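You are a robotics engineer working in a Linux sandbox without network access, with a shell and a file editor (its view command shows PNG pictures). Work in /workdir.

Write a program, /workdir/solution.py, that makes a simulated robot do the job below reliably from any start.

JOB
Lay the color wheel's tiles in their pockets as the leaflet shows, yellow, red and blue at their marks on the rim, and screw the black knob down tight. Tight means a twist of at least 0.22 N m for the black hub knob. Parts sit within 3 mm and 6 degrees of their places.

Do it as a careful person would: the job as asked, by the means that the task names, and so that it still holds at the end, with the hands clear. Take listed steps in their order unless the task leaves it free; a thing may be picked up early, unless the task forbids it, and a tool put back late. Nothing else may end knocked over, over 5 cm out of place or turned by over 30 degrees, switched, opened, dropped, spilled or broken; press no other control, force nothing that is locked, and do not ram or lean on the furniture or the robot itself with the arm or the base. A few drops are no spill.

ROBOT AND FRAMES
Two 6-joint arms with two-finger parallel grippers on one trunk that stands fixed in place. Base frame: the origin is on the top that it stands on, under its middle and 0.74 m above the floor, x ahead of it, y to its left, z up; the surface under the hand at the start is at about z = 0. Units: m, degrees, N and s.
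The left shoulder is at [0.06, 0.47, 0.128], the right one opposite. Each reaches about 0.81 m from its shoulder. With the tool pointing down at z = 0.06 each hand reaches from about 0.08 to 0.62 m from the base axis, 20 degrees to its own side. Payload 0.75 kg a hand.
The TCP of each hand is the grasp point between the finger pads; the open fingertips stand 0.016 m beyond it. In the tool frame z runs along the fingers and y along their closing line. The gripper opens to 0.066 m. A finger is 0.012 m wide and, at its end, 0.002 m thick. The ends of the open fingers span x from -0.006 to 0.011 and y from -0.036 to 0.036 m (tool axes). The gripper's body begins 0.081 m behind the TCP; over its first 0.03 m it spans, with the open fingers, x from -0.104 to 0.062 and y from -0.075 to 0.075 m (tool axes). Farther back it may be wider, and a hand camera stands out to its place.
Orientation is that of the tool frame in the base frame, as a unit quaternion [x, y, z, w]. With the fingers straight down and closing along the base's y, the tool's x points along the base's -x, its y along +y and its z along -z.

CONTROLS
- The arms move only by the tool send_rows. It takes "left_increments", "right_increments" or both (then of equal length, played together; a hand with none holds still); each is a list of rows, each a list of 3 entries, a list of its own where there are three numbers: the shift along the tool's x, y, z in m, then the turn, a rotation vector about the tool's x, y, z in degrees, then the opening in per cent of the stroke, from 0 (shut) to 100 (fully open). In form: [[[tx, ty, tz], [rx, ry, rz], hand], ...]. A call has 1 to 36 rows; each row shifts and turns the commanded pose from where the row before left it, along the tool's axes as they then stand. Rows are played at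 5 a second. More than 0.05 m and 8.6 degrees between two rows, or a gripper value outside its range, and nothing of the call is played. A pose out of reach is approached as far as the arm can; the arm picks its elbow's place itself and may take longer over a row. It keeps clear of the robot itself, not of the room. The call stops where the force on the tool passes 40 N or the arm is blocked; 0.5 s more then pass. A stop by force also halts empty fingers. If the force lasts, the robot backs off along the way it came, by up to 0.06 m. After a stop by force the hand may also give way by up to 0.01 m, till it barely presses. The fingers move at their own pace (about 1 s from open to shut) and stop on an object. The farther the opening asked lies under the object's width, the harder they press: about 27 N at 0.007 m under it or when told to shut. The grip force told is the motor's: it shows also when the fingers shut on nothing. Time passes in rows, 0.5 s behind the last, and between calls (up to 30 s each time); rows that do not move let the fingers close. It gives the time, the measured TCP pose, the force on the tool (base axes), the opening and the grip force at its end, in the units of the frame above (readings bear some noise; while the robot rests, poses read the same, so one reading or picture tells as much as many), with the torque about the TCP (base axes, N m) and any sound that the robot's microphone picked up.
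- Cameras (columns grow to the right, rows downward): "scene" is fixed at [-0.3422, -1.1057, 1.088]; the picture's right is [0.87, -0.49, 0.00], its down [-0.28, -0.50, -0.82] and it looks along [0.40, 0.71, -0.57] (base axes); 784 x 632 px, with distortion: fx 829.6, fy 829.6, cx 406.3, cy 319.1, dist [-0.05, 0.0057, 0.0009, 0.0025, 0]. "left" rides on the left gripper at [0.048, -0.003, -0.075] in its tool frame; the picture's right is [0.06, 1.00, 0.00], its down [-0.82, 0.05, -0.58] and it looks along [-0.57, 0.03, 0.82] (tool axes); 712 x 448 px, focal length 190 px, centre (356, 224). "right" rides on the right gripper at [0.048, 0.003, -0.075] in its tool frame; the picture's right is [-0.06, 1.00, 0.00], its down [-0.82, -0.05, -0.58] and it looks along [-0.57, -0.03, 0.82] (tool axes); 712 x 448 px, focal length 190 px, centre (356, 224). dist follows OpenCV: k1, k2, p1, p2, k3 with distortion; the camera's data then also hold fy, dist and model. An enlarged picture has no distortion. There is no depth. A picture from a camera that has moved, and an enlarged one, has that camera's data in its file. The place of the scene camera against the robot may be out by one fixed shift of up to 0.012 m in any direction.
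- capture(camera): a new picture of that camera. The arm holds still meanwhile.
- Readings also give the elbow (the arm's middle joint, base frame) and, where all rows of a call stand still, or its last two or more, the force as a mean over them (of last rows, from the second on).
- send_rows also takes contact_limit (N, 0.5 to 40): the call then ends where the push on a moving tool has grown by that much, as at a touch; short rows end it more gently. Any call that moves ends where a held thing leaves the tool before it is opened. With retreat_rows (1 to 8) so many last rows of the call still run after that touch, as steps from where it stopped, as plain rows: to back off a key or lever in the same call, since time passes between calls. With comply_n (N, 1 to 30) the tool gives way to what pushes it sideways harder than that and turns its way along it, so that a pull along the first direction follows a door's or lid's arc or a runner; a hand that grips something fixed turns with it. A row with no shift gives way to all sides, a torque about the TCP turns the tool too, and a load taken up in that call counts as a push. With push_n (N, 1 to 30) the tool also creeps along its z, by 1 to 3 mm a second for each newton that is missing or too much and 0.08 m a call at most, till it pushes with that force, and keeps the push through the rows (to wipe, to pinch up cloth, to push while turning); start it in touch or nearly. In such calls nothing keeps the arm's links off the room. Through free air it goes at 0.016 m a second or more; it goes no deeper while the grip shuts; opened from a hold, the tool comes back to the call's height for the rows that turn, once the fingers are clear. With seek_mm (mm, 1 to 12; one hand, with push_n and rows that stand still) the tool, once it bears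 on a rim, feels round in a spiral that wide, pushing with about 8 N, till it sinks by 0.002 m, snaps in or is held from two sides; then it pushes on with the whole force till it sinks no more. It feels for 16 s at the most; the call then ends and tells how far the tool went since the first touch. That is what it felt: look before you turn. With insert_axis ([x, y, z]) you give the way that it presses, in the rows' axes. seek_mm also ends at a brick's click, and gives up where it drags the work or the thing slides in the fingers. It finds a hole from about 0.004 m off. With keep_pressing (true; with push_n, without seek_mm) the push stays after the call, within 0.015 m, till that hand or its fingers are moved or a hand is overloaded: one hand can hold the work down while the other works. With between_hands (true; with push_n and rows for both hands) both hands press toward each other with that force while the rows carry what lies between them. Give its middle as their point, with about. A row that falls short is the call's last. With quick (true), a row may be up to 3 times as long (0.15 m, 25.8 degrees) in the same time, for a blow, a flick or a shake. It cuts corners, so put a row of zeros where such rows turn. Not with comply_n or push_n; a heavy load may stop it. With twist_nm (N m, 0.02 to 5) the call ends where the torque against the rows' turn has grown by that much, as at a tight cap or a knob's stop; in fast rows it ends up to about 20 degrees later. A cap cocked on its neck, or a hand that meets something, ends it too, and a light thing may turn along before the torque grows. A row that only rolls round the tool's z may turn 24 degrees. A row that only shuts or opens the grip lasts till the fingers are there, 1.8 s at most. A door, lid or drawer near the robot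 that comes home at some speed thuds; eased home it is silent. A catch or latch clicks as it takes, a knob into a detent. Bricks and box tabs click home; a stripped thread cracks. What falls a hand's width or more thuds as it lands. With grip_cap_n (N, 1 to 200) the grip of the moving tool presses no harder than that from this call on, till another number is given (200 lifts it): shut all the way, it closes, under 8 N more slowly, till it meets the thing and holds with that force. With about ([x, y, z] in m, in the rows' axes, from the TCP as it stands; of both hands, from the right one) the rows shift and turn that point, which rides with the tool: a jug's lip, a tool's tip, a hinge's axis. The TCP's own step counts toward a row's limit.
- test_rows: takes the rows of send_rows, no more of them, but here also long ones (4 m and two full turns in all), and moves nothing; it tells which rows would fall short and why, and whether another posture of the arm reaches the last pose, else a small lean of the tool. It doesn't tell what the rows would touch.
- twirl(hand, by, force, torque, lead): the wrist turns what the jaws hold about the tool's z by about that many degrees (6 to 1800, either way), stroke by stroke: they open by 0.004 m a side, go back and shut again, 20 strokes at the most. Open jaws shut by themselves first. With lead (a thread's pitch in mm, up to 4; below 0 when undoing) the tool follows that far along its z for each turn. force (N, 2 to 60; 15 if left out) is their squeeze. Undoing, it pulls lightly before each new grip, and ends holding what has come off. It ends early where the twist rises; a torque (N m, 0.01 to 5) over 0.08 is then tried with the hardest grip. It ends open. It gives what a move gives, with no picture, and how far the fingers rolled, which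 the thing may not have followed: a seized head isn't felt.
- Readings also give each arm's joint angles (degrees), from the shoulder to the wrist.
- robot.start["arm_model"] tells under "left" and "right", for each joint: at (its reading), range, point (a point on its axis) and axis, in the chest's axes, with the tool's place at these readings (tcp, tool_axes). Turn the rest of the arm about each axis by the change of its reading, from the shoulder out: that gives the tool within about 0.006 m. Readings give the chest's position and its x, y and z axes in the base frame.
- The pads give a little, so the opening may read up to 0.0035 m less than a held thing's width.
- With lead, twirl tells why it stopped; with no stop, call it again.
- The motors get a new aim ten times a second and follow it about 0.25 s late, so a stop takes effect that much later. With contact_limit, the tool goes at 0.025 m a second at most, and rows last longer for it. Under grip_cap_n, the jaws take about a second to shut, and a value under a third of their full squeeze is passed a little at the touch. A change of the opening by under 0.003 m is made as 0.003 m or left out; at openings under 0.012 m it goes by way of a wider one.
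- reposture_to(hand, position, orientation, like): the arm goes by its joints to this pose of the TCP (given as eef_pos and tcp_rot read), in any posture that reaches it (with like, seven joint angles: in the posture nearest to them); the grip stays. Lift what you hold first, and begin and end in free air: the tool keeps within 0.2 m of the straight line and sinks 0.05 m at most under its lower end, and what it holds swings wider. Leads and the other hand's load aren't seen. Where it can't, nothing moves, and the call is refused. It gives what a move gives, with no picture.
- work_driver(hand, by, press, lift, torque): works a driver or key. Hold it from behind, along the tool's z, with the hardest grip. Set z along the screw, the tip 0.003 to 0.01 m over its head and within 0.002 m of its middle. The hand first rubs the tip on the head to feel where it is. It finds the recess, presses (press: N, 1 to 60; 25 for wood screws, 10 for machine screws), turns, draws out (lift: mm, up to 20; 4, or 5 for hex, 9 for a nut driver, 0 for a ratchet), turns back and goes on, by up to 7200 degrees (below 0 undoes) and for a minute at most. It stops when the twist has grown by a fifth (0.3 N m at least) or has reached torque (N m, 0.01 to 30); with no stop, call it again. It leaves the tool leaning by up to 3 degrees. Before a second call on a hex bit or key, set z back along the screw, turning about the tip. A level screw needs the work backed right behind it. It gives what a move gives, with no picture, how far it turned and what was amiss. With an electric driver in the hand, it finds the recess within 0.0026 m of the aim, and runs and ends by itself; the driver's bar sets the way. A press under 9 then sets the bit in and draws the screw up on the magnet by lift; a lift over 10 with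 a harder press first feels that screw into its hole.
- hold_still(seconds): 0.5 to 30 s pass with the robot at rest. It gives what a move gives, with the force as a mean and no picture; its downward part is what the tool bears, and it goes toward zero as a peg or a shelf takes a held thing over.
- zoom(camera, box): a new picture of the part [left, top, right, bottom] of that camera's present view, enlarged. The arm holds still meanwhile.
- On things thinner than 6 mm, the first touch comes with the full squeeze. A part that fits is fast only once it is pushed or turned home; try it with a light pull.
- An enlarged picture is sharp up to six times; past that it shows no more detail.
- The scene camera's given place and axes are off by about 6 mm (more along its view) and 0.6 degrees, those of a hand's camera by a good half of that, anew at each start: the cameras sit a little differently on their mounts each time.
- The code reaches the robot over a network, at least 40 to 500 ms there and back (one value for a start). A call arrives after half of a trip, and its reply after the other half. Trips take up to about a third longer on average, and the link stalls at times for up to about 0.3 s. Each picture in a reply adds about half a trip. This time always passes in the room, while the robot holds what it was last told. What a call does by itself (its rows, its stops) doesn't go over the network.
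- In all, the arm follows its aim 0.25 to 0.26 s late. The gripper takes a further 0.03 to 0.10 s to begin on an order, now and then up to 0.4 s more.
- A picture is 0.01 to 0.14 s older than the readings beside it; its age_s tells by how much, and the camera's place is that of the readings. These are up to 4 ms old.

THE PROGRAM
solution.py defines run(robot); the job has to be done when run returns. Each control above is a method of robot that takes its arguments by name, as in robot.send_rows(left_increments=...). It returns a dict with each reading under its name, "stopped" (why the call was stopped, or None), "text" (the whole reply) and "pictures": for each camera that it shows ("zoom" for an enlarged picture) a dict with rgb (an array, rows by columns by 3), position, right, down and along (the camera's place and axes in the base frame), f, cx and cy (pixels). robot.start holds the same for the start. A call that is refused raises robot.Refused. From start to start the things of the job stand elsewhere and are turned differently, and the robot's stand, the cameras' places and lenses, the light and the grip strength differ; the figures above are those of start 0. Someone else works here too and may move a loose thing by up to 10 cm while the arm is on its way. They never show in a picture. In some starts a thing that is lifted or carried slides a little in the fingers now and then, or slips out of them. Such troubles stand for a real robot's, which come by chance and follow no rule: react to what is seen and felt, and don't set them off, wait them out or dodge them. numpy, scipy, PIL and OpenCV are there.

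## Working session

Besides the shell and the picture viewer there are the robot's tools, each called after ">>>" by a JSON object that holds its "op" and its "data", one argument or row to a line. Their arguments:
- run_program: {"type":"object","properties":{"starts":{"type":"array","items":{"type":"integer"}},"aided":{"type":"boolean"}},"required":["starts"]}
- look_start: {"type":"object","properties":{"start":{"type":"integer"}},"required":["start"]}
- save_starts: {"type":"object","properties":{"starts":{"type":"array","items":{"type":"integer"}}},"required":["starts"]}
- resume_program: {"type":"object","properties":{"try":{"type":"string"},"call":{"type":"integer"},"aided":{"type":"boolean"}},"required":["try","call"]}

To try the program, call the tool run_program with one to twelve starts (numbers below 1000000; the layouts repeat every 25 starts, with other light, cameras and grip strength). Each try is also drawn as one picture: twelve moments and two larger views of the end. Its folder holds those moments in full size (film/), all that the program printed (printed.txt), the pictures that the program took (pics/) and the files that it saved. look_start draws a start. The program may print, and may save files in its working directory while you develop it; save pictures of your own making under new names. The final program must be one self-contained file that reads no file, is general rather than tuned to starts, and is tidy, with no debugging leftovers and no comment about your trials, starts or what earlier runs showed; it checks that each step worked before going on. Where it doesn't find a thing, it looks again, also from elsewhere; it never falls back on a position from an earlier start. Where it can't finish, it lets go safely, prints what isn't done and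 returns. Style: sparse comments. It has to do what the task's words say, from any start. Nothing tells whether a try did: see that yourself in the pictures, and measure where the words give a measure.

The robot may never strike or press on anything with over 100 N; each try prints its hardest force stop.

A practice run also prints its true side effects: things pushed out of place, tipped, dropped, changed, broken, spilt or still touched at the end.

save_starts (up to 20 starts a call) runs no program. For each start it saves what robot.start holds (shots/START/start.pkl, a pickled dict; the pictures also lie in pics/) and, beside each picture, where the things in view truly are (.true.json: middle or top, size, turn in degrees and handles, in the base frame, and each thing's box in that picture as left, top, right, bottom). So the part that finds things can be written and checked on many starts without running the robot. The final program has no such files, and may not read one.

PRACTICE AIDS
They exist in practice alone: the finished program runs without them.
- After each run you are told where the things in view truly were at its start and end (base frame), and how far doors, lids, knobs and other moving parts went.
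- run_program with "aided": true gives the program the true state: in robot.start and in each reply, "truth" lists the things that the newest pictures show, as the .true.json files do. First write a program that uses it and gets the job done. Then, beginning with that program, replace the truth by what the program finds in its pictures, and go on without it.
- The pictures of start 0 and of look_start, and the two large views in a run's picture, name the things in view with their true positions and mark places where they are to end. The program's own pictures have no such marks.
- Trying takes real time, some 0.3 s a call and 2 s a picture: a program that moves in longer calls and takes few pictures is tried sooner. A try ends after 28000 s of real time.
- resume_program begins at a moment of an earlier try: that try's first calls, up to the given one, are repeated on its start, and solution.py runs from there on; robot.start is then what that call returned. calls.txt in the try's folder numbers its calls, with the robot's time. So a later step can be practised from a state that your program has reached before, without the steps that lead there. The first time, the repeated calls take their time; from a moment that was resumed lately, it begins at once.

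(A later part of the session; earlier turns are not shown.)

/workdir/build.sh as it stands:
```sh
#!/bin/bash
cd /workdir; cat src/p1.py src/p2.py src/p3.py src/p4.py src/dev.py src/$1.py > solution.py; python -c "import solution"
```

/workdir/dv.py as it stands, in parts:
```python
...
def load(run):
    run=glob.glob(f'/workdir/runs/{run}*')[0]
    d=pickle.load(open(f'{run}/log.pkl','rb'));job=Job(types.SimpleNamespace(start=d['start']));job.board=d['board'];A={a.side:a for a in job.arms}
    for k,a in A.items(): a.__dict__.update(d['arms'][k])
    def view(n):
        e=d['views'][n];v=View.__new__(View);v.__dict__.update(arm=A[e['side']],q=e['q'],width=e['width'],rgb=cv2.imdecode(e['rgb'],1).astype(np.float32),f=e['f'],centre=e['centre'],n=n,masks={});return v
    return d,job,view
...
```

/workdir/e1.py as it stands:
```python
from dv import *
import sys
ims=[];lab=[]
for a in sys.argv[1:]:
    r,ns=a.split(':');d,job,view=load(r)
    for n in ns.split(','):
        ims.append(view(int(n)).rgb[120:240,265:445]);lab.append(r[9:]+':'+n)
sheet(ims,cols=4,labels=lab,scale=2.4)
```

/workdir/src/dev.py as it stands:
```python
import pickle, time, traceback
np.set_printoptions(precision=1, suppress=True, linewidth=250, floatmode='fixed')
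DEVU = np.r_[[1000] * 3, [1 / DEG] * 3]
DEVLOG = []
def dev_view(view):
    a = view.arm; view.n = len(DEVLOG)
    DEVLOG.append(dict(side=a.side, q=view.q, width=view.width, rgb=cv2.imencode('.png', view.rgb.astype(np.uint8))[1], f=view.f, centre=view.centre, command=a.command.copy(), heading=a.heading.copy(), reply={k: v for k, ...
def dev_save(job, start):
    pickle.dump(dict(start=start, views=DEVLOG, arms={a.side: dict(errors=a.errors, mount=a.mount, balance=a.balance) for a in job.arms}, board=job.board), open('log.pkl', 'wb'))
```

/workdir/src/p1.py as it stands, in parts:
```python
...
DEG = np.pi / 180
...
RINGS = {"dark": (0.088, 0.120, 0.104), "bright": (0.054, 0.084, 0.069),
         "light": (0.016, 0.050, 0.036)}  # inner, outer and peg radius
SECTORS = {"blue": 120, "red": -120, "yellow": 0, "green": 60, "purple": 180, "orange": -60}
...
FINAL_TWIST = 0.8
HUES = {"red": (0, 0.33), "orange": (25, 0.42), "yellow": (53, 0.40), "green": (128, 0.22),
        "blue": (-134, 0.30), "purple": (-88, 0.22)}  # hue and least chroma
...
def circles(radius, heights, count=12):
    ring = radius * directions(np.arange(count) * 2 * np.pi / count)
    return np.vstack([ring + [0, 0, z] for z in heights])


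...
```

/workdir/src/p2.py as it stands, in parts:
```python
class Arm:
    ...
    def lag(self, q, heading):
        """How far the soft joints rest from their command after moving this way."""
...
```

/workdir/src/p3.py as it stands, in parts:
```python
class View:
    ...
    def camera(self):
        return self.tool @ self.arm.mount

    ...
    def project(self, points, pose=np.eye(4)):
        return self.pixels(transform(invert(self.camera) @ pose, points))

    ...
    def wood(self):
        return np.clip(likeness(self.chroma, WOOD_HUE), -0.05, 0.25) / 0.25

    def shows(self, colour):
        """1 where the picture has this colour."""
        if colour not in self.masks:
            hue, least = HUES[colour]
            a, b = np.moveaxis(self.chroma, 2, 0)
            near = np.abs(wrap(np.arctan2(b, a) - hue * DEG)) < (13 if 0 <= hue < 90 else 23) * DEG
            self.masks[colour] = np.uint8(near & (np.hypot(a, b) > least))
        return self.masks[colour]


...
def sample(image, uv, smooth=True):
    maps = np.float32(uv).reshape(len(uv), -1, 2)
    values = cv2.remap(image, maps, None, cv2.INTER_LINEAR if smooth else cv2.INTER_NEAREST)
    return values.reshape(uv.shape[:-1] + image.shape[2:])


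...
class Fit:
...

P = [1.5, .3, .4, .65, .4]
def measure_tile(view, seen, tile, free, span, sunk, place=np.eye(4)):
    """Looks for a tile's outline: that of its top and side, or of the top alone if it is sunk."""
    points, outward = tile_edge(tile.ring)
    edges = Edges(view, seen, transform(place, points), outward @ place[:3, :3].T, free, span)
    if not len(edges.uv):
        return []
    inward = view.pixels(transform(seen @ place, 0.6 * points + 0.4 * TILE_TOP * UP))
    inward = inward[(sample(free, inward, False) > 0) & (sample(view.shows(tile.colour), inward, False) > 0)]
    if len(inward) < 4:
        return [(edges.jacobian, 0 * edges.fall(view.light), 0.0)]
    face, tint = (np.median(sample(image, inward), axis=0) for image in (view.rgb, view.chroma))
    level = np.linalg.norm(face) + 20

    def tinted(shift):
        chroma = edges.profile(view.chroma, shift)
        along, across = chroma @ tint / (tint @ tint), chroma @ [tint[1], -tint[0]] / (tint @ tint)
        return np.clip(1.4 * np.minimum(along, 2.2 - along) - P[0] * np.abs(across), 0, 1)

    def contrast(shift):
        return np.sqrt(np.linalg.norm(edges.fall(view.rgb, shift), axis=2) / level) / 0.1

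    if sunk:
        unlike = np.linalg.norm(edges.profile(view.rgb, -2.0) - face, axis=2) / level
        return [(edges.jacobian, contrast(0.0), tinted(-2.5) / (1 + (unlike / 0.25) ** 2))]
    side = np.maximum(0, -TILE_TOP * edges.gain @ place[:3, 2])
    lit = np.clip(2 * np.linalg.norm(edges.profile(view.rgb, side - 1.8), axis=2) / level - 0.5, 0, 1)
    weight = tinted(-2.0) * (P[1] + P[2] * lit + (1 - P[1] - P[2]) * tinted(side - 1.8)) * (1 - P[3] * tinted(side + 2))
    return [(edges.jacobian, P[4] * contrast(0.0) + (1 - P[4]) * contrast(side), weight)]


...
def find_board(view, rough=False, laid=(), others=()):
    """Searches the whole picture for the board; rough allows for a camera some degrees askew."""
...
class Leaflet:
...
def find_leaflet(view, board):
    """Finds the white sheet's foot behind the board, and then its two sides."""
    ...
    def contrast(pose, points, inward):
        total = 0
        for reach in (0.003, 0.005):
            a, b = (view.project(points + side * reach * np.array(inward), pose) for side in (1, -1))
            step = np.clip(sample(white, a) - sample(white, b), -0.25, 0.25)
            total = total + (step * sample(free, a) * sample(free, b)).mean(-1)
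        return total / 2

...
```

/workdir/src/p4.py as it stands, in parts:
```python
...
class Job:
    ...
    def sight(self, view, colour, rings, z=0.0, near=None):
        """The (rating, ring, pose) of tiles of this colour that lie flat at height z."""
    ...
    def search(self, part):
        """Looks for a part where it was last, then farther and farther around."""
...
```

```bash
cd /workdir && python - <<'E'
s=open('src/p3.py').read()
s=s.replace("P = [1.5, .3, .4, .65, .4]\n","").replace("P[0] *","1.3 *").replace("(P[1] + P[2] * lit + (1 - P[1] - P[2]) * tinted(side - 1.8)) * (1 - P[3] * tinted(side + 2))","(0.15 + 0.45 * lit + 0.4 * tinted(side - 1.8)) * (1 - 0.5 * tinted(side + 2))").replace("P[4] * contrast(0.0) + (1 - P[4]) * contrast(side)","0.4 * contrast(0.0) + 0.6 * contrast(side)")
open('src/p3.py','w').write(s)
E
grep -v '^## .*\(joints allow\|stops so far\|stopped in\)\|^\.\.\.' runs/015_start10/printed.txt | awk '/^knob left/{f=1} f' | sed -e 's/  */ /g' -e 's/\[ /[/g' -e 's/(left hand).*measured one//' | cut -c1-150 | awk '/^ tighten/{n++; if(n<34) printf "%s/%s ",$2,$4-$3; next} {print}' | head -52; grep -h heard runs/015_start*/printed.txt | head; grep -h '^ seat' runs/015_start*/printed.txt | sed -e 's/  */ /g' | awk '$3<.9 || $NF>1.0'
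```

```text
knob left 0.0 turn 0 tilt 0 [171.2 74.4 0.0] None
 pick 462 1.00 55 [0.7 -0.2 0.3 -0.0 0.0 0.0] [0.4 -2.5 -48.0 -0.3 0.0 0.1]
 pick 463 0.95 57 [-0.4 -0.0 0.4 -0.0 0.0 -0.0] [-2.2 -3.5 -18.6 -0.1 0.0 -0.2]
 pick 464 0.91 58 [-0.1 0.1 0.1 -0.0 0.0 -0.0] [-2.0 -2.6 1.1 0.0 -0.1 -0.4]
 pick 465 0.93 59 [0.3 -0.1 0.1 -0.1 0.0 -0.0] [-1.6 -0.6 1.7 -0.3 -0.1 -0.1]
 width 0.0284 32.8
 set 466 0.62 39 [-1.0 -0.5 -0.2 -0.7 -0.1 -0.0] | 0.81 423 [0.1 0.4 0.4 0.1] | [-1.2 1.2 18.9 -0.7 0.1 0.4] 1.7 h 19.1
 set 467 0.66 38 [0.2 -0.5 -0.0 -0.7 -0.3 -0.0] | 0.79 410 [-0.0 -0.0 0.4 0.0] | [-0.3 1.4 13.4 -0.4 -0.1 -0.2] 1.4 h 13.4
 set 468 0.68 37 [-0.2 -0.1 0.1 -0.6 -0.1 0.0] | 0.78 412 [-0.1 -0.0 0.4 -0.0] | [0.0 0.7 14.2 -0.7 0.1 -0.2] 0.7 h 14.1
 set 469 0.83 36 [1.2 0.3 -0.7 -0.0 -1.9 -0.0] | 0.80 392 [0.5 -0.1 0.2 -0.0] | [0.3 -0.1 -0.4 -0.3 -1.8 -0.2] 0.3 h 0.3
 knob 470 0.86 59 [-0.2 0.0 35.6 -1.2 0.8 -0.0] | 0.80 [0.1 0.9 0.2] [0.9 -2.1 -27.9 0.8 -2.1 0.3]
 knob 471 0.69 54 [-0.1 -0.0 36.1 0.2 0.6 0.0] | 0.81 [-0.3 -0.6 -0.2] [1.1 1.2 0.1 -0.2 0.4 0.1]
 stroke 0.09484118427309361 [-0.8, 1.5, 0.7]
 knob 472 0.74 58 [-0.2 -0.1 35.1 -0.0 0.3 0.0] | 0.81 [-0.4 0.5 -0.1] [0.0 -0.5 0.3 -0.0 0.1 -0.2]
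 stroke 0.07022266927164052 [-2.2, 2.2, -0.3]
 knob 473 0.79 58 [-0.1 -0.1 34.3 0.2 0.2 0.0] | 0.82 [-0.3 -0.1 -0.0] [0.2 -0.3 0.2 0.1 0.3 -0.6]
 stroke 0.0702287743417639 [1.1, -2.5, -0.7]
 knob 474 0.80 59 [-0.1 -0.2 33.0 -0.4 0.5 0.0] | 0.82 [0.2 0.2 -0.0] [0.5 -0.5 -0.2 0.2 0.4 -0.0]
 stroke 0.09344800434075747 [0.9, -1.8, -0.2]
 knob 475 0.82 55 [-0.2 -0.2 32.1 -0.3 0.7 0.0] | 0.80 [-0.6 0.0 -0.0] [0.3 -1.3 0.6 0.2 0.3 -0.5]
 stroke 0.05727019164442311 [3.9, -4.0, -0.4]
 knob 476 0.71 59 [-0.1 -0.2 31.3 -0.1 1.2 0.0] | 0.79 [0.0 0.0 -0.0] [-0.3 -0.4 0.7 0.0 0.1 -0.1]
 stroke 0.13022705340070612 [2.4, -4.3, 1.6]
 knob 477 0.81 58 [-0.1 -0.2 29.9 -0.3 0.2 -0.0] | 0.79 [-0.2 0.2 -0.0] [0.5 -0.6 0.1 0.1 0.3 -0.8]
 stroke 0.1607335248823813 [3.1, -4.7, 0.1]
 knob 478 0.73 56 [-0.1 -0.2 28.6 -1.6 0.7 -0.0] | 0.79 [-0.6 0.5 -0.2] [0.4 -1.3 -0.1 0.2 0.2 -0.5]
!! stopped in row 15  1604.3 [1.3, 0.6, -0.1] 0.0268
0.15/1.2 0.23/1.2 0.26/1.4 0.22/1.4 0.26/1.4 0.31/1.5 0.27/1.4 0.34/1.3 0.35/1.5 0.34/1.6 0.41/1.2 0.38/1.7 0.43/2.1 0.45/1.9 0.49/1.8  knob 479 0.75 56 [-0.0 -0.1 28.8 -0.2 1.1 0.0] | 0.72 [0.0 0.2 -0.1] [0.2 0.8 0.4 -0.3 0.4 -0.1]
!! stopped in row 3  1627.3 [0.7, -0.5, -1.2] 0.0276
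0.13/1.2 0.47/1.9 0.47/1.8 0.56/2.2 0.56/1.8 0.56/2 0.62/2 0.69/2.2 0.67/2.4 0.60/1.9 0.64/2.2 0.62/2.2 0.60/2.2 0.62/2.2 0.58/2  knob 480 0.73 60 [-0.0 -0.1 28.8 0.0 0.7 -0.0] | 0.59 [0.1 3.2 -4.0] [3.4 0.1 -3.2 -0.2 0.6 -0.6]
 knob 481 0.75 57 [-0.2 -0.1 28.1 -1.0 0.5 0.0] | 0.73 [0.2 0.3 -1.3] [2.3 -2.0 -3.6 -0.1 0.6 -0.4]
 knob 482 0.80 50 [-0.1 -0.1 28.2 -0.9 -0.1 -0.0] | 0.74 [-0.4 -0.4 -0.0] [1.0 -3.9 -3.3 0.2 0.3 -0.3]
 knob 483 0.80 50 [-0.1 -0.1 28.2 -1.2 -0.4 -0.0] | 0.72 [0.2 -0.2 -0.0] [-0.7 -2.7 -0.3 0.1 0.1 -0.3]
 knob 484 0.72 58 [-0.1 -0.1 28.1 -1.7 0.2 0.0] | 0.72 [-0.1 0.2 -0.0] [-3.0 -1.2 -0.2 -0.3 -0.5 -0.3]
 knob 485 0.83 58 [-0.1 -0.1 28.1 -1.6 -0.0 -0.0] | 0.73 [0.1 0.1 0.0] [-2.8 -1.2 -0.3 -0.2 -0.5 -0.3]
!! stopped in row 3  1657.4 [0.4, -0.2, 0.3] 0.0272
0.00/1.3 0.41/2.3 0.58/2.1  knob 486 0.84 58 [-0.1 -0.1 28.1 -0.7 -0.3 0.0] | 0.72 [-0.2 0.8 -1.0] [2.3 -0.2 -1.9 -0.4 0.5 -0.3]
 knob 487 0.74 58 [-0.2 0.1 27.8 -0.7 0.1 0.0] | 0.74 [-0.1 -0.3 -0.0] [1.0 -1.4 -8.7 0.6 1.1 -0.5]
 knob 488 0.78 58 [-0.1 -0.0 27.8 -1.2 0.2 -0.0] | 0.73 [-0.0 0.3 0.0] [-0.1 -0.8 -8.3 0.4 0.8 -0.5]
 knob 489 0.72 58 [-0.1 -0.1 28.0 -1.4 -0.1 -0.0] | 0.75 [0.1 -0.1 0.0] [0.7 -1.4 -7.7 0.2 0.6 -0.6]
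 knob 490 0.76 58 [-0.1 -0.1 28.1 -1.4 -0.2 0.0] | 0.72 [0.1 -0.0 -0.0] [0.7 -1.4 -4.8 0.4 0.8 -0.6]
!! stopped in row 3  1686.9 [0.0, -1.0, 1.0] 0.0268
 knob 491 0.76 58 [-0.1 -0.1 28.5 -0.9 -0.3 0.0] | 0.75 [-0.1 1.0 -1.1] [0.7 0.1 -4.7 -0.1 0.8 -0.6]
 knob 492 0.76 58 [-0.1 -0.2 28.4 -0.9 0.0 -0.0] | 0.74 [-0.2 0.1 -0.1] [0.9 -0.1 -4.7 -0.1 0.8 -0.6]
 knob 493 0.74 58 [-0.1 -0.1 28.2 -1.0 0.1 0.0] | 0.74 [-0.0 0.1 -0.0] [0.2 -1.4 -4.3 0.3 0.5 -0.4]
 knob 494 0.79 58 [-0.1 -0.1 28.1 -1.4 -0.2 -0.0] | 0.75 [0.0 -0.2 0.0] [-0.2 -1.5 -2.3 0.2 0.3 -0.4]
!! stopped in row 3  1714.7 [-0.2, 0.1, 1.9] 0.0268
 knob 495 0.78 58 [-0.1 -0.2 28.6 -0.5 -0.0 -0.0] | 0.75 [-0.3 0.7 -0.8] [1.5 0.2 -2.0 -0.4 0.6 -0.7]
 knob 496 0.78 58 [-0.1 -0.2 28.2 -1.1 -0.1 0.0] | 0.76 [0.1 -0.1 -0.0] [1.4 -1.7 -1.9 0.2 0.6 -0.5]
!! stopped in row 3  1739.2 [1.8, -0.8, 1.6] 0.0268
 knob 497 0.83 59 [-0.0 -0.1 28.6 -0.1 -0.2 -0.0] | 0.74 [-0.4 0.6 -0.8] [2.7 0.0 -1.7 -0.4 0.8 -0.2]
 knob 498 0.76 59 [-0.1 -0.0 28.5 -0.6 0.5 -0.0] | 0.75 [0.0 0.2 0.0] [-0.2 -0.3 -1.8 -0.3 0.0 -0.8]
## 1948.3 heard thud
 seat 103 0.80 71 [ 0.2 0.1 0.5 0.0 -0.0 0.0] 0.2
 seat 168 0.76 51 [ 0.4 0.2 0.3 0.0 -0.0 0.0] 0.5
 seat 48 0.67 60 [ 0.8 0.9 0.3 -0.0 -0.0 0.1] 1.1
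 seat 203 0.82 67 [ 0.2 -0.3 0.2 -0.0 -0.1 -0.5] 0.5
 seat 83 0.73 56 [-0.5 0.7 0.4 0.0 0.0 0.1] 1.0
 seat 126 0.88 69 [ 0.2 0.5 0.4 0.0 -0.1 -0.2] 0.6
 seat 97 0.87 70 [ 0.2 0.3 0.5 -0.0 -0.0 -0.3] 0.5
 seat 140 0.85 52 [-0.1 -0.1 0.1 0.0 0.0 0.6] 0.4
```

```bash
cd /workdir && grep -h '^missing' runs/015_start*/printed.txt; g() { grep -v '^## .*\(joints allow\|stops so far\)' runs/015_start$1/printed.txt | grep -m$4 -B$3 "$2" | sed -e 's/  */ /g' -e 's/\[ /[/g' | cut -c1-170; echo; }; g 13 'is not where' 2 3; g 13 'light red tile slipped' 4 1; g 7 'light orange tile is not where' 4 1; grep -c '^!!.*left the\|^!!.*held' runs/015_start*/printed.txt; sed -i 's/rgb\[120:240,265:445\]/rgb[40:280,176:536]/; s/cols=4,labels=lab,scale=2.4/cols=4,labels=lab,scale=1.2/' e1.py; python e1.py 015_start13:28,29,30,31,60,61,62,64
```

```text
missing []
missing []
missing []
missing ['light green tile']
 pick 28 0.76 62 [-0.1 0.2 -0.1 -0.0 -0.1 -0.8] [0.0 -0.4 -21.9 -0.1 -0.1 -0.7]
 pick 29 0.65 57 [-0.5 -0.1 -0.5 -0.0 -0.1 -0.3] [-0.8 -0.0 -2.1 0.1 0.1 -0.6]
Trying again: the dark blue tile is not where it was
--
 pick 64 0.97 61 [0.2 -0.1 0.3 -0.0 0.0 0.0] [0.2 0.7 -18.7 0.0 -0.0 0.1]
 pick 65 0.65 55 [-0.7 -0.0 -0.8 -0.0 -0.1 -1.3] [-0.0 -0.2 -0.1 -0.1 0.1 -1.1]
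Trying again: the dark yellow tile is not where it was
--
 pick 69 1.00 62 [-0.2 -0.1 0.2 -0.0 -0.0 0.1] [-1.1 0.3 -18.0 -0.3 0.2 0.2]
 pick 70 0.62 56 [-0.6 0.3 -1.2 -0.0 -0.1 -1.3] [-1.2 -0.8 -0.2 -0.2 0.2 -1.0]
Trying again: the dark yellow tile is not where it was

 pick 423 1.00 26 [-0.8 -0.1 0.7 0.0 0.0 -0.1] [-1.4 2.2 -19.2 -0.2 -0.1 -0.0]
 pick 424 0.89 19 [-0.3 0.3 0.5 0.0 0.0 1.3] [-1.2 0.4 0.5 -0.1 -0.1 1.2]
 width 0.0105 33.3
 lost 425 0.55 22 0.0105
Trying again: the light red tile slipped

knob? 356 [188.1 132.5 -0.4] 1.00 59
knob? 359 [189.9 129.8 -0.8] 1.00 60
light orange tile right 2.0 turn 0 tilt 0 [589.2 -590.2 0.0] [228.0 -8.0]
 pick 360 0.11 37 [2.6 5.2 0.0 0.0 -0.0 -4.2] [5.2 -4.6 -48.0 0.1 0.2 -4.3]
Trying again: the light orange tile is not where it was

runs/015_start10/printed.txt:0
runs/015_start13/printed.txt:0
runs/015_start3/printed.txt:0
runs/015_start7/printed.txt:0
```

View /workdir/tmp/a.png

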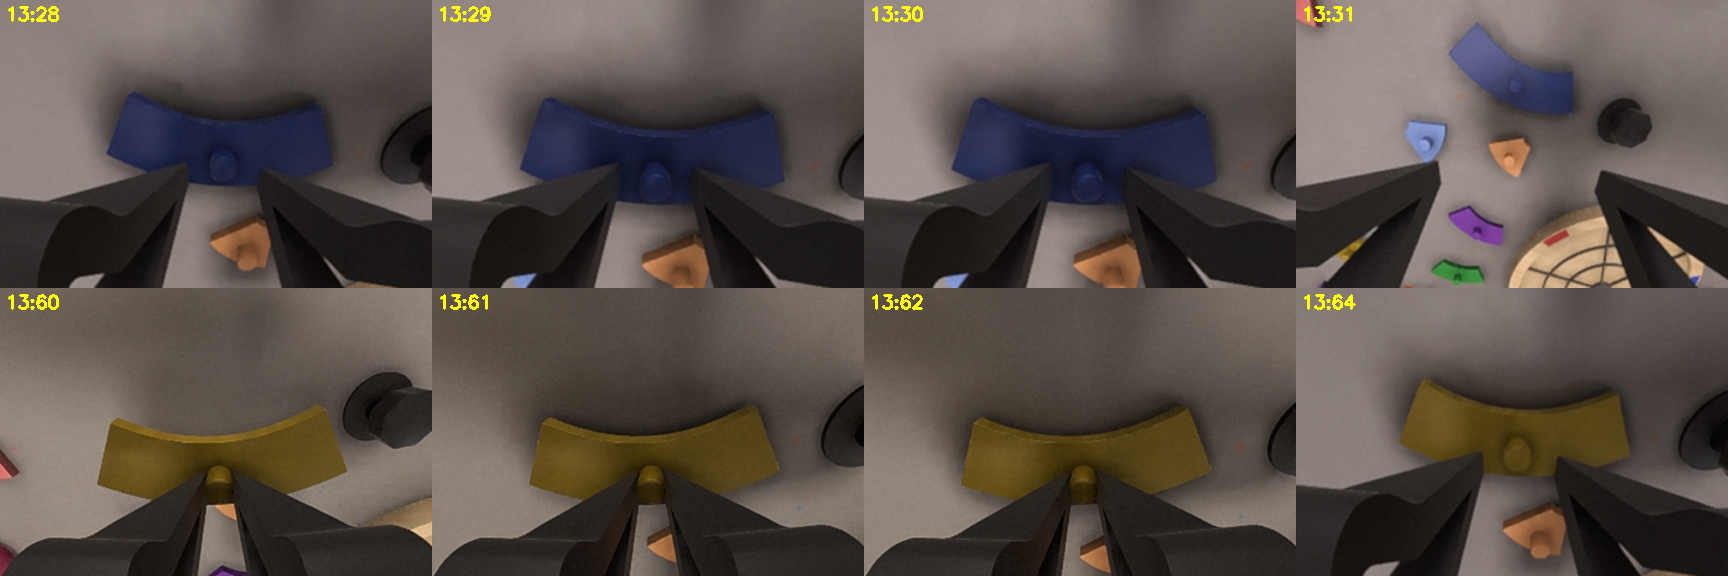

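```bash
cd /workdir && cat > b4.py <<'E'
from dv import *
import sys,json
for run in sys.argv[1:]:
    d,job,view=load(run);st=run.split('start')[1]
    lines=open(glob.glob(f'runs/{run}*')[0]+'/printed.txt').read()
    import re
    last=int(re.search(r' pick (\d+)',lines)[1])
    job.board=find_board(view(2)).pose;job.leaflet=find_leaflet(view(7),job.board)
    out=collections.defaultdict(list);t0=time.time()
    for n in range(last):
        v=view(n)
        if n not in (0,7,8,9,10,11,18,19,20): continue
        for c in SECTORS:
            for rating,ring,pose in job.sight(v,c,tuple(RINGS)): out[ring+' '+c].append((n,rating,pose[:2,3]*1000))
    print(run,last,'%.1f s'%(time.time()-t0))
    for t in job.tiles:
        o=sorted(out[t.name[:-5]],key=lambda x:-x[1])
        bad=[x for x in o if np.linalg.norm(x[2]-o[0][2])>8]
        if len(o)-len(bad)<2 or bad: print('  ',t.name,[(n,round(r,2),p.round()) for n,r,p in o[:1]],len(o),'other',[(n,round(r,2),p.round()) for n,r,p in bad])
E
python b4.py 015_start3 015_start7 015_start10 015_start13 | sed -e 's/np.float64//g; s/array//g'; python dv.py 015_start7 0 8 9 10
```

```text
leaflet [533.7 149.3] 2.0 0.202 0.220 26 [22.0 25.0]
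015_start3 21 20.5 s
   light red tile [(20, (2.49), ([ 76.0, -89.0]))] 1 other []
   light orange tile [(20, (2.33), ([170.0, -15.0]))] 1 other []
leaflet [558.4 141.6] 0.0 0.216 0.206 25 [19.3 24.8]
015_start7 21 19.8 s
   light blue tile [(19, (2.42), ([ 264.0, -137.0]))] 5 other [(0, (1.69), ([516.0, 342.0]))]
   light red tile [(20, (2.35), ([ 202.0, -214.0]))] 1 other []
   light green tile [] 0 other []
leaflet [526.9 134.7] -1.0 0.246 0.176 26 [23.8 25.0]
015_start10 21 19.9 s
leaflet [558.4 161.3] 1.0 0.196 0.224 25 [15.0 23.1]
015_start13 21 19.8 s
   light red tile [(20, (2.4), ([ 178.0, -239.0]))] 1 other []
   light orange tile [(10, (2.18), ([230.0, -45.0]))] 3 other [(19, (1.6), ([ 487.0, -480.0]))]
```

View /workdir/tmp/a.png

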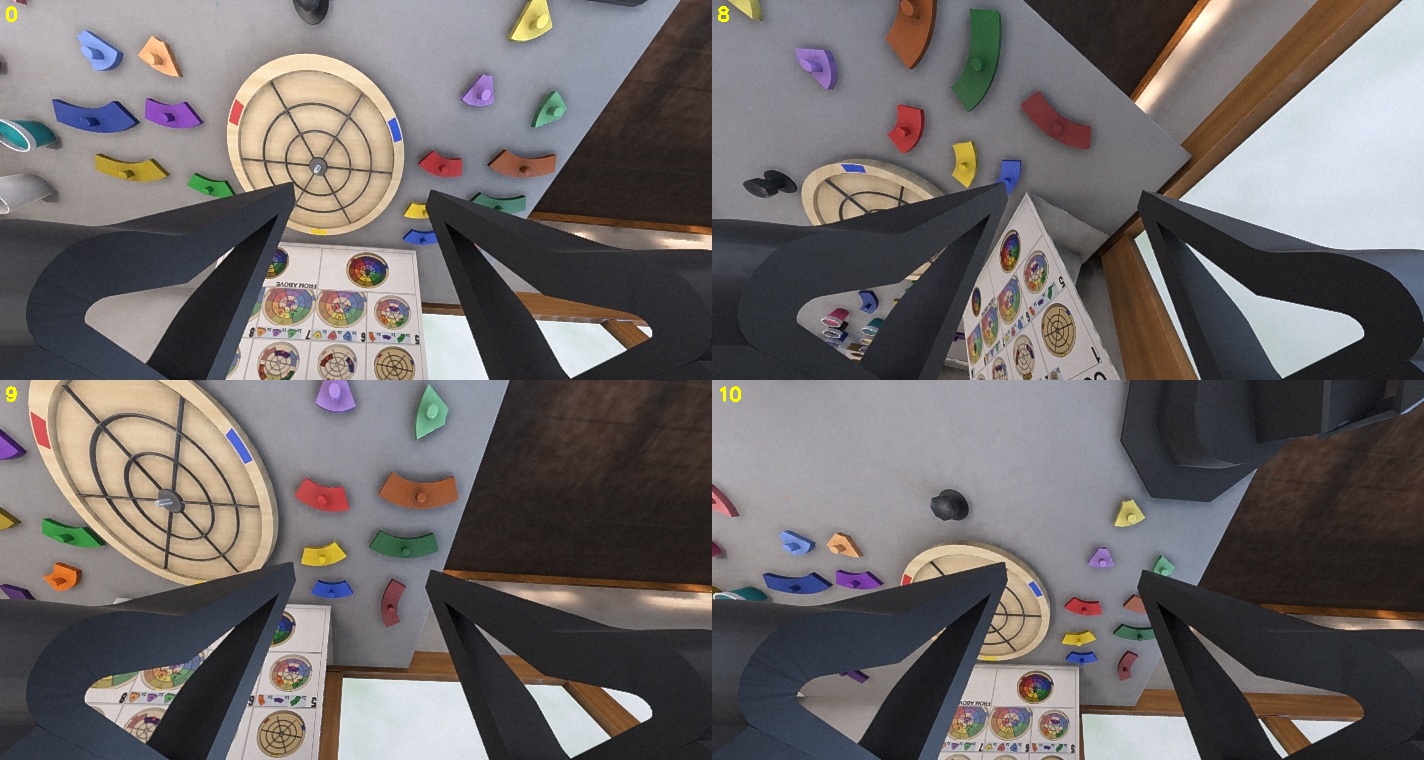

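```bash
cd /workdir && cat > b5.py <<'E'
from dv import *
import re,json
S=collections.defaultdict(list)
for run in ['015_start3','015_start7','015_start10','015_start13']:
    d,job,view=load(run);txt=open(f'runs/{run}/printed.txt').read()
    pos={}
    for m in re.finditer(r'(\w+ \w+) tile (left|right) \S+ turn \S+ tilt \S+ \[(.*?)\]',txt): pos.setdefault(m[1],np.array(m[3].split(),float)/1000)
    if run.endswith('t7'): pos['light green']=np.array([.268,.483,0])
    print(run,[a.balance*100 for a in job.arms])
    for n in range(21):
        v=view(n)
        for name,p in pos.items():
            o=p-v.camera[:3,3]
            if np.hypot(*o[:2])>-1.4*o[2]: continue
            uv=v.project(p+circles(.009,[.008],16))
            if sample(v.free,uv,False).min()==0: continue
            c=np.median(sample(v.chroma,uv),0);S[name].append((np.degrees(np.arctan2(c[1],c[0])),np.hypot(*c)*100))
for c in SECTORS:
    print(c,HUES[c],*[(r,np.percentile(S[r+' '+c],[2,50,98],axis=0).T.round().astype(int).tolist()) for r in RINGS])
d,job,view=load('015_start7')
for n in (0,9):
    v=view(n);uv=v.project(np.array([.268,.483,0])+circles(.009,[.008],16));c=np.median(sample(v.chroma,uv),0);print(np.degrees(np.arctan2(c[1],c[0])),np.hypot(*c))
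E
python b5.py
```

```text
015_start3 [array([ 95.0, 100.9, 104.5], dtype=float32), array([ 94.1, 101.0, 105.5], dtype=float32)]
015_start7 [array([ 96.8, 101.3, 102.0], dtype=float32), array([ 97.6, 101.1, 101.4], dtype=float32)]
015_start10 [array([ 94.5,  99.0, 107.3], dtype=float32), array([ 92.8,  98.7, 110.1], dtype=float32)]
015_start13 [array([ 92.5, 101.3, 107.3], dtype=float32), array([ 90.8, 100.4, 110.8], dtype=float32)]
blue (-134, 0.3) ('dark', [[-132, -130, -129], [58, 69, 88]]) ('bright', [[-134, -132, -132], [92, 102, 109]]) ('light', [[-139, -137, -136], [45, 52, 55]])
red (0, 0.33) ('dark', [[-16, -4, -1], [38, 56, 74]]) ('bright', [[-9, -1, 0], [72, 111, 142]]) ('light', [[-5, -2, -2], [48, 50, 53]])
yellow (53, 0.4) ('dark', [[48, 50, 50], [66, 82, 90]]) ('bright', [[50, 51, 53], [70, 96, 110]]) ('light', [[54, 56, 61], [46, 51, 58]])
green (128, 0.22) ('dark', [[130, 135, 157], [36, 45, 61]]) ('bright', [[124, 126, 127], [70, 83, 87]]) ('light', [[133, 140, 155], [37, 39, 42]])
purple (-88, 0.22) ('dark', [[-93, -89, -87], [41, 52, 57]]) ('bright', [[-95, -91, -89], [53, 66, 72]]) ('light', [[-102, -97, -90], [36, 41, 44]])
orange (25, 0.42) ('dark', [[16, 19, 21], [60, 81, 86]]) ('bright', [[22, 24, 25], [107, 117, 122]]) ('light', [[25, 29, 30], [40, 51, 58]])
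155.32701 0.4086974
154.11143 0.39961174
```

```bash
cd /workdir && python - <<'E'
s=open('src/p1.py').read()
a=s.index('HUES = {');b=s.index('WOOD_HUE')
s=s[:a]+'''HUES = {"red": (-35, 9, 0.28), "orange": (9, 36, 0.37), "yellow": (44, 80, 0.38),
        "green": (100, 178, 0.22), "blue": (-160, -115, 0.28),
        "purple": (-115, -65, 0.22)}  # range of hue, and least chroma
'''+s[b:]
open('src/p1.py','w').write(s)
s=open('src/p3.py').read()
a=s.index('            hue, least = HUES[colour]\n            a, b');b=s.index('        return self.masks[colour]')
s=s[:a]+'''            low, high, least = HUES[colour]
            a, b = np.moveaxis(self.chroma, 2, 0)
            hue = np.arctan2(b, a) / DEG
            self.masks[colour] = np.uint8((hue > low) & (hue < high) & (np.hypot(a, b) > least))
'''+s[b:]
open('src/p3.py','w').write(s)
E
cat > b6.py <<'E'
from dv import *
import re
rows=[]
for run in ['015_start3','015_start7','015_start10','015_start13']:
    d,job,view=load(run);txt=open(f'runs/{run}/printed.txt').read();A={a.side:a for a in job.arms}
    m=re.search(r'!! \S.*?(\d+\.\d) \[',txt);tmax=float(m[1]) if m else 1e9
    bad=set()
    for m in re.finditer(r'^ set (\d+) .* h (\S+)',txt,re.M):
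        if float(m[2])<6.5: bad.add(int(m[1]))
    prev={}
    for n,e in enumerate(d['views']):
        if e['reply']['time_s']>=tmax: break
        p=prev.get(e['side']);prev[e['side']]=e
        if p is None or n in bad: continue
        a=A[e['side']];q=e['q']
        r1=a.links[0]*np.sin(q[1]);r2=a.links[1]*np.sin(q[1]+q[2]);r3=a.links[2]*np.sin(q[1]+q[2]+q[4])
        rows.append((run,e['side'],e['reply']['time_s'],(q-e['command'])/DEG,e['heading'],(e['command']-p['command'])/DEG,(q-p['q'])/DEG,(r1,r2,r3),(a.lag(q,e['heading']))/DEG))
pickle.dump(rows,open('tmp/rows.pkl','wb'))
np.set_printoptions(precision=2)
for run in sorted({r[0] for r in rows}):
  for side in ('left','right'):
    R=[r for r in rows if r[0]==run and r[1]==side];e=np.array([r[3]-r[8] for r in R]);h=np.array([r[4] for r in R]);mv=np.abs([r[5] for r in R])>1e-6
    n=len(R)
    print(run[4:],side,n,'mean',e.mean(0),'late',e[-n//4:].mean(0),'dplay',-(e*h*mv).sum(0)/mv.sum(0),'sd',e.std(0))
E
python b6.py | sed -e 's/  */ /g'
```

```text
start10 left 301 mean [-0.26 0.03 0.51 0.17 -0.30 -0.34] late [-0.43 -0.10 0.69 0.31 -0.56 -0.55] dplay [-0.01 -0.02 0.03 -0.10 -0.02 0.06] sd [0.25 0.43 0.72 0.23 0.49 0.34]
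start10 right 73 mean [ 0.19 -0.07 0.75 -0.14 -0.42 0.23] late [ 0.36 -0.11 0.55 -0.14 -0.16 0.36] dplay [-0.14 0.09 0.19 -0.13 -0.03 -0.18] sd [0.23 0.48 0.98 0.21 0.54 0.25]
start13 left 243 mean [ 0.00 0.15 0.21 -0.13 -0.05 0.13] late [-0.14 0.33 0.14 -0.21 0.03 -0.06] dplay [ 0.05 -0.05 -0.09 -0.10 -0.07 0.04] sd [0.18 0.30 0.48 0.21 0.31 0.26]
start13 right 136 mean [-0.17 -0.15 0.64 0.11 -0.25 -0.15] late [-0.08 -0.04 0.41 0.01 -0.07 0.01] dplay [ 0.08 -0.02 -0.30 -0.08 -0.15 0.11] sd [0.17 0.26 0.53 0.25 0.35 0.28]
start3 left 159 mean [-0.03 0.25 0.08 -0.05 -0.23 0.15] late [-0.01 0.24 0.19 -0.10 -0.28 0.25] dplay [ 0.04 -0.17 -0.15 -0.07 -0.15 0.11] sd [0.16 0.28 0.50 0.20 0.36 0.25]
start3 right 55 mean [ 0.03 0.13 -0.05 -0.04 0.18 0.18] late [-0.03 0.26 -0.25 0.02 0.32 0.16] dplay [ 0.01 -0.01 0.04 -0.07 0.03 0.00] sd [0.16 0.34 0.62 0.17 0.39 0.22]
start7 left 216 mean [ 0.10 0.17 -0.39 0.03 0.36 0.16] late [ 0.13 0.26 -0.64 0.16 0.52 0.23] dplay [ 0.04 -0.09 -0.14 -0.11 -0.11 0.07] sd [0.18 0.48 0.84 0.21 0.48 0.23]
start7 right 93 mean [ 0.07 0.17 0.11 -0.02 0.06 0.03] late [0.08 0.29 0.10 0.02 0.06 0.00] dplay [-0.05 -0.13 -0.16 -0.15 -0.16 0.02] sd [0.15 0.33 0.68 0.26 0.40 0.21]
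```

```bash
cd /workdir; ls; ls src runs; cat build.sh; wc -l src/*; cat src/p1.py
```

```text
ana1.py
ana10.py
ana11.py
ana12.py
ana13.py
ana14.py
ana2.py
ana3.py
ana4.py
ana5.py
ana6.py
ana7.py
ana8.py
ana9.py
b2.py
b3.py
b4.py
b5.py
b6.py
bench.py
build.sh
dv.py
e1.py
e2.py
exp.py
geo.py
lib0.py
pics
runs
sheet.py
shots
show.py
solution.py
src
start0
t1.py
t2.py
t3.py
t4.py
tmp
runs:
002_start1
004_start7
005_start7
006_start3
006_start7
007_start7
008_start7
009_start10
009_start13
009_start3
009_start6
010_start3
011_start3
012_start3
013_start3
013_start6
014_start3
015_start10
015_start13
015_start3
015_start7

src:
dev.py
p1.py
p2.py
p3.py
p4.py
x1.py
x2.py
x3.py
#!/bin/bash
cd /workdir; cat src/p1.py src/p2.py src/p3.py src/p4.py src/dev.py src/$1.py > solution.py; python -c "import solution"
    9 src/dev.py
  141 src/p1.py
  184 src/p2.py
  521 src/p3.py
  452 src/p4.py
   24 src/x1.py
   13 src/x2.py
   62 src/x3.py
 1406 total
"""Lays the colour wheel's tiles in their pockets and screws the hub knob tight.

The hand cameras do all the measuring. Each arm is first calibrated on the board; a part is
then steered to its place by fitting it and the board in the same picture.
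"""
from dataclasses import dataclass
from functools import cached_property, lru_cache

import cv2
import numpy as np
from scipy.optimize import least_squares
from scipy.spatial.transform import Rotation

DEG = np.pi / 180
MM = 0.001

# The board's frame has x toward the yellow mark; a tile's frame lies under its peg, x outward.
BOARD_RADIUS, RIM_RADIUS, HUB_RADIUS = 0.137, 0.1218, 0.015
FLOOR, RIB_TOP, RIM_TOP, STUD_TOP = 0.020, 0.0248, 0.026, 0.046
RIB_RADII = (0.052, 0.086)
RINGS = {"dark": (0.088, 0.120, 0.104), "bright": (0.054, 0.084, 0.069),
         "light": (0.016, 0.050, 0.036)}  # inner, outer and peg radius
SECTORS = {"blue": 120, "red": -120, "yellow": 0, "green": 60, "purple": 180, "orange": -60}
MARKS = ("yellow", "red", "blue")
TILE_TOP, TILE_GAP, PEG_TOP, PEG_RADIUS = 0.008, 0.002, 0.023, 0.006
FLANGE_RADIUS, FLANGE_TOP, HEAD_RADIUS, HEAD_BOTTOM, KNOB_TOP = 0.021, 0.003, 0.0148, 0.021, 0.0345
THREAD_TOP, KNOB_HOME = 0.0373, 0.0285  # the knob's underside when set on, and when screwed down
STROKE = 150 * DEG  # the wrist rolls from -STROKE to STROKE
FINAL_TWIST = 0.8
HUES = {"red": (-35, 9, 0.28), "orange": (9, 36, 0.37), "yellow": (44, 80, 0.38),
        "green": (100, 178, 0.22), "blue": (-160, -115, 0.28),
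        "purple": (-115, -65, 0.22)}  # range of hue, and least chroma
WOOD_HUE = 40

# Outline of one finger as its camera sees it, in tool axes, y counted from the pad.
FINGER_EDGES = MM * np.array([[[19.76, 27.34, -41.26], [10.23, 6.82, 5.86]],
                              [[11.61, 0.0, 16.0], [1.2, 0.0, 16.0]],
                              [[-1.4, 0.0, 16.0], [-24.08, 6.29, -46.48]]])
KNUCKLE = MM * np.array([[26.1, 80.0, -47.0], [26.5, 15.0, -45.0]])
FINGERTIP = 0.016
# Half of the hand's outline (x, y) at several z, in tool axes.
HAND_SECTIONS = {
    0.0: [(0.012, 0.02), (-0.012, 0.02)],
    -0.05: [(0.03, 0.06), (-0.03, 0.06)],
    -0.081: [(0.062, 0.025), (0.04, 0.075), (-0.04, 0.075), (-0.104, 0.025)],
    -0.13: [(0.062, 0.025), (0.04, 0.075), (-0.04, 0.075), (-0.108, 0.025)],
    -0.22: [(0.04, 0.04), (-0.04, 0.04)]}
LEAFLET_HEIGHT, LEAFLET_DEPTH = 0.29, 0.22
CARRY = 0.058  # a part's underside clears every peg and the stud at this height


class Trouble(Exception):
    """A step could not be done."""


def rot_z(angle):
    c, s = np.cos(angle), np.sin(angle)
    return np.array([[c, -s, 0], [s, c, 0], [0, 0, 1.0]])


def rot_y(angle):
    c, s = np.cos(angle), np.sin(angle)
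    return np.array([[c, 0, s], [0, 1.0, 0], [-s, 0, c]])


def rot(vector):
    return cv2.Rodrigues(np.array(vector, float))[0]


def rotvec(matrix):
    return Rotation.from_matrix(matrix).as_rotvec()


def frame(rotation=None, position=(0, 0, 0)):
    pose = np.eye(4)
    if rotation is not None:
        pose[:3, :3] = rotation
    pose[:3, 3] = position
    return pose


def flat(x, y, z=0.0, yaw=0.0):
    return frame(rot_z(yaw), (x, y, z))


def invert(pose):
    return frame(pose[:3, :3].T, -pose[:3, :3].T @ pose[:3, 3])


def nudge(vector):
    return frame(rot(vector[3:6]), vector[:3])


def difference(a, b):
    """The shift and turn, in a's axes, that lead from a to b."""
    step = invert(a) @ b
    return np.r_[step[:3, 3], rotvec(step[:3, :3])]


def transform(pose, points):
    return np.asarray(points) @ pose[:3, :3].T + pose[:3, 3]


def raised(pose, by):
    return flat(0, 0, by) @ pose


def yaw_of(pose):
    return np.arctan2(pose[1, 0], pose[0, 0])


def tilt_of(pose):
    return np.arccos(min(1.0, abs(pose[2, 2])))


def levelled(pose, z=0.0):
    return flat(pose[0, 3], pose[1, 3], z, yaw_of(pose))


def wrap(angle):
    return (angle + np.pi) % (2 * np.pi) - np.pi


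def directions(angles):
    return np.stack([np.cos(angles), np.sin(angles), np.zeros_like(angles)], -1)


def circles(radius, heights, count=12):
    ring = radius * directions(np.arange(count) * 2 * np.pi / count)
    return np.vstack([ring + [0, 0, z] for z in heights])


def spread(shift, height, tilt, yaw):
    """Uncertainty of a pose, from millimetres and degrees."""
    return np.array([shift * MM, shift * MM, height * MM, tilt * DEG, tilt * DEG, yaw * DEG])


UP = np.array([0, 0, 1.0])
DOWN = rot_y(np.pi)
```

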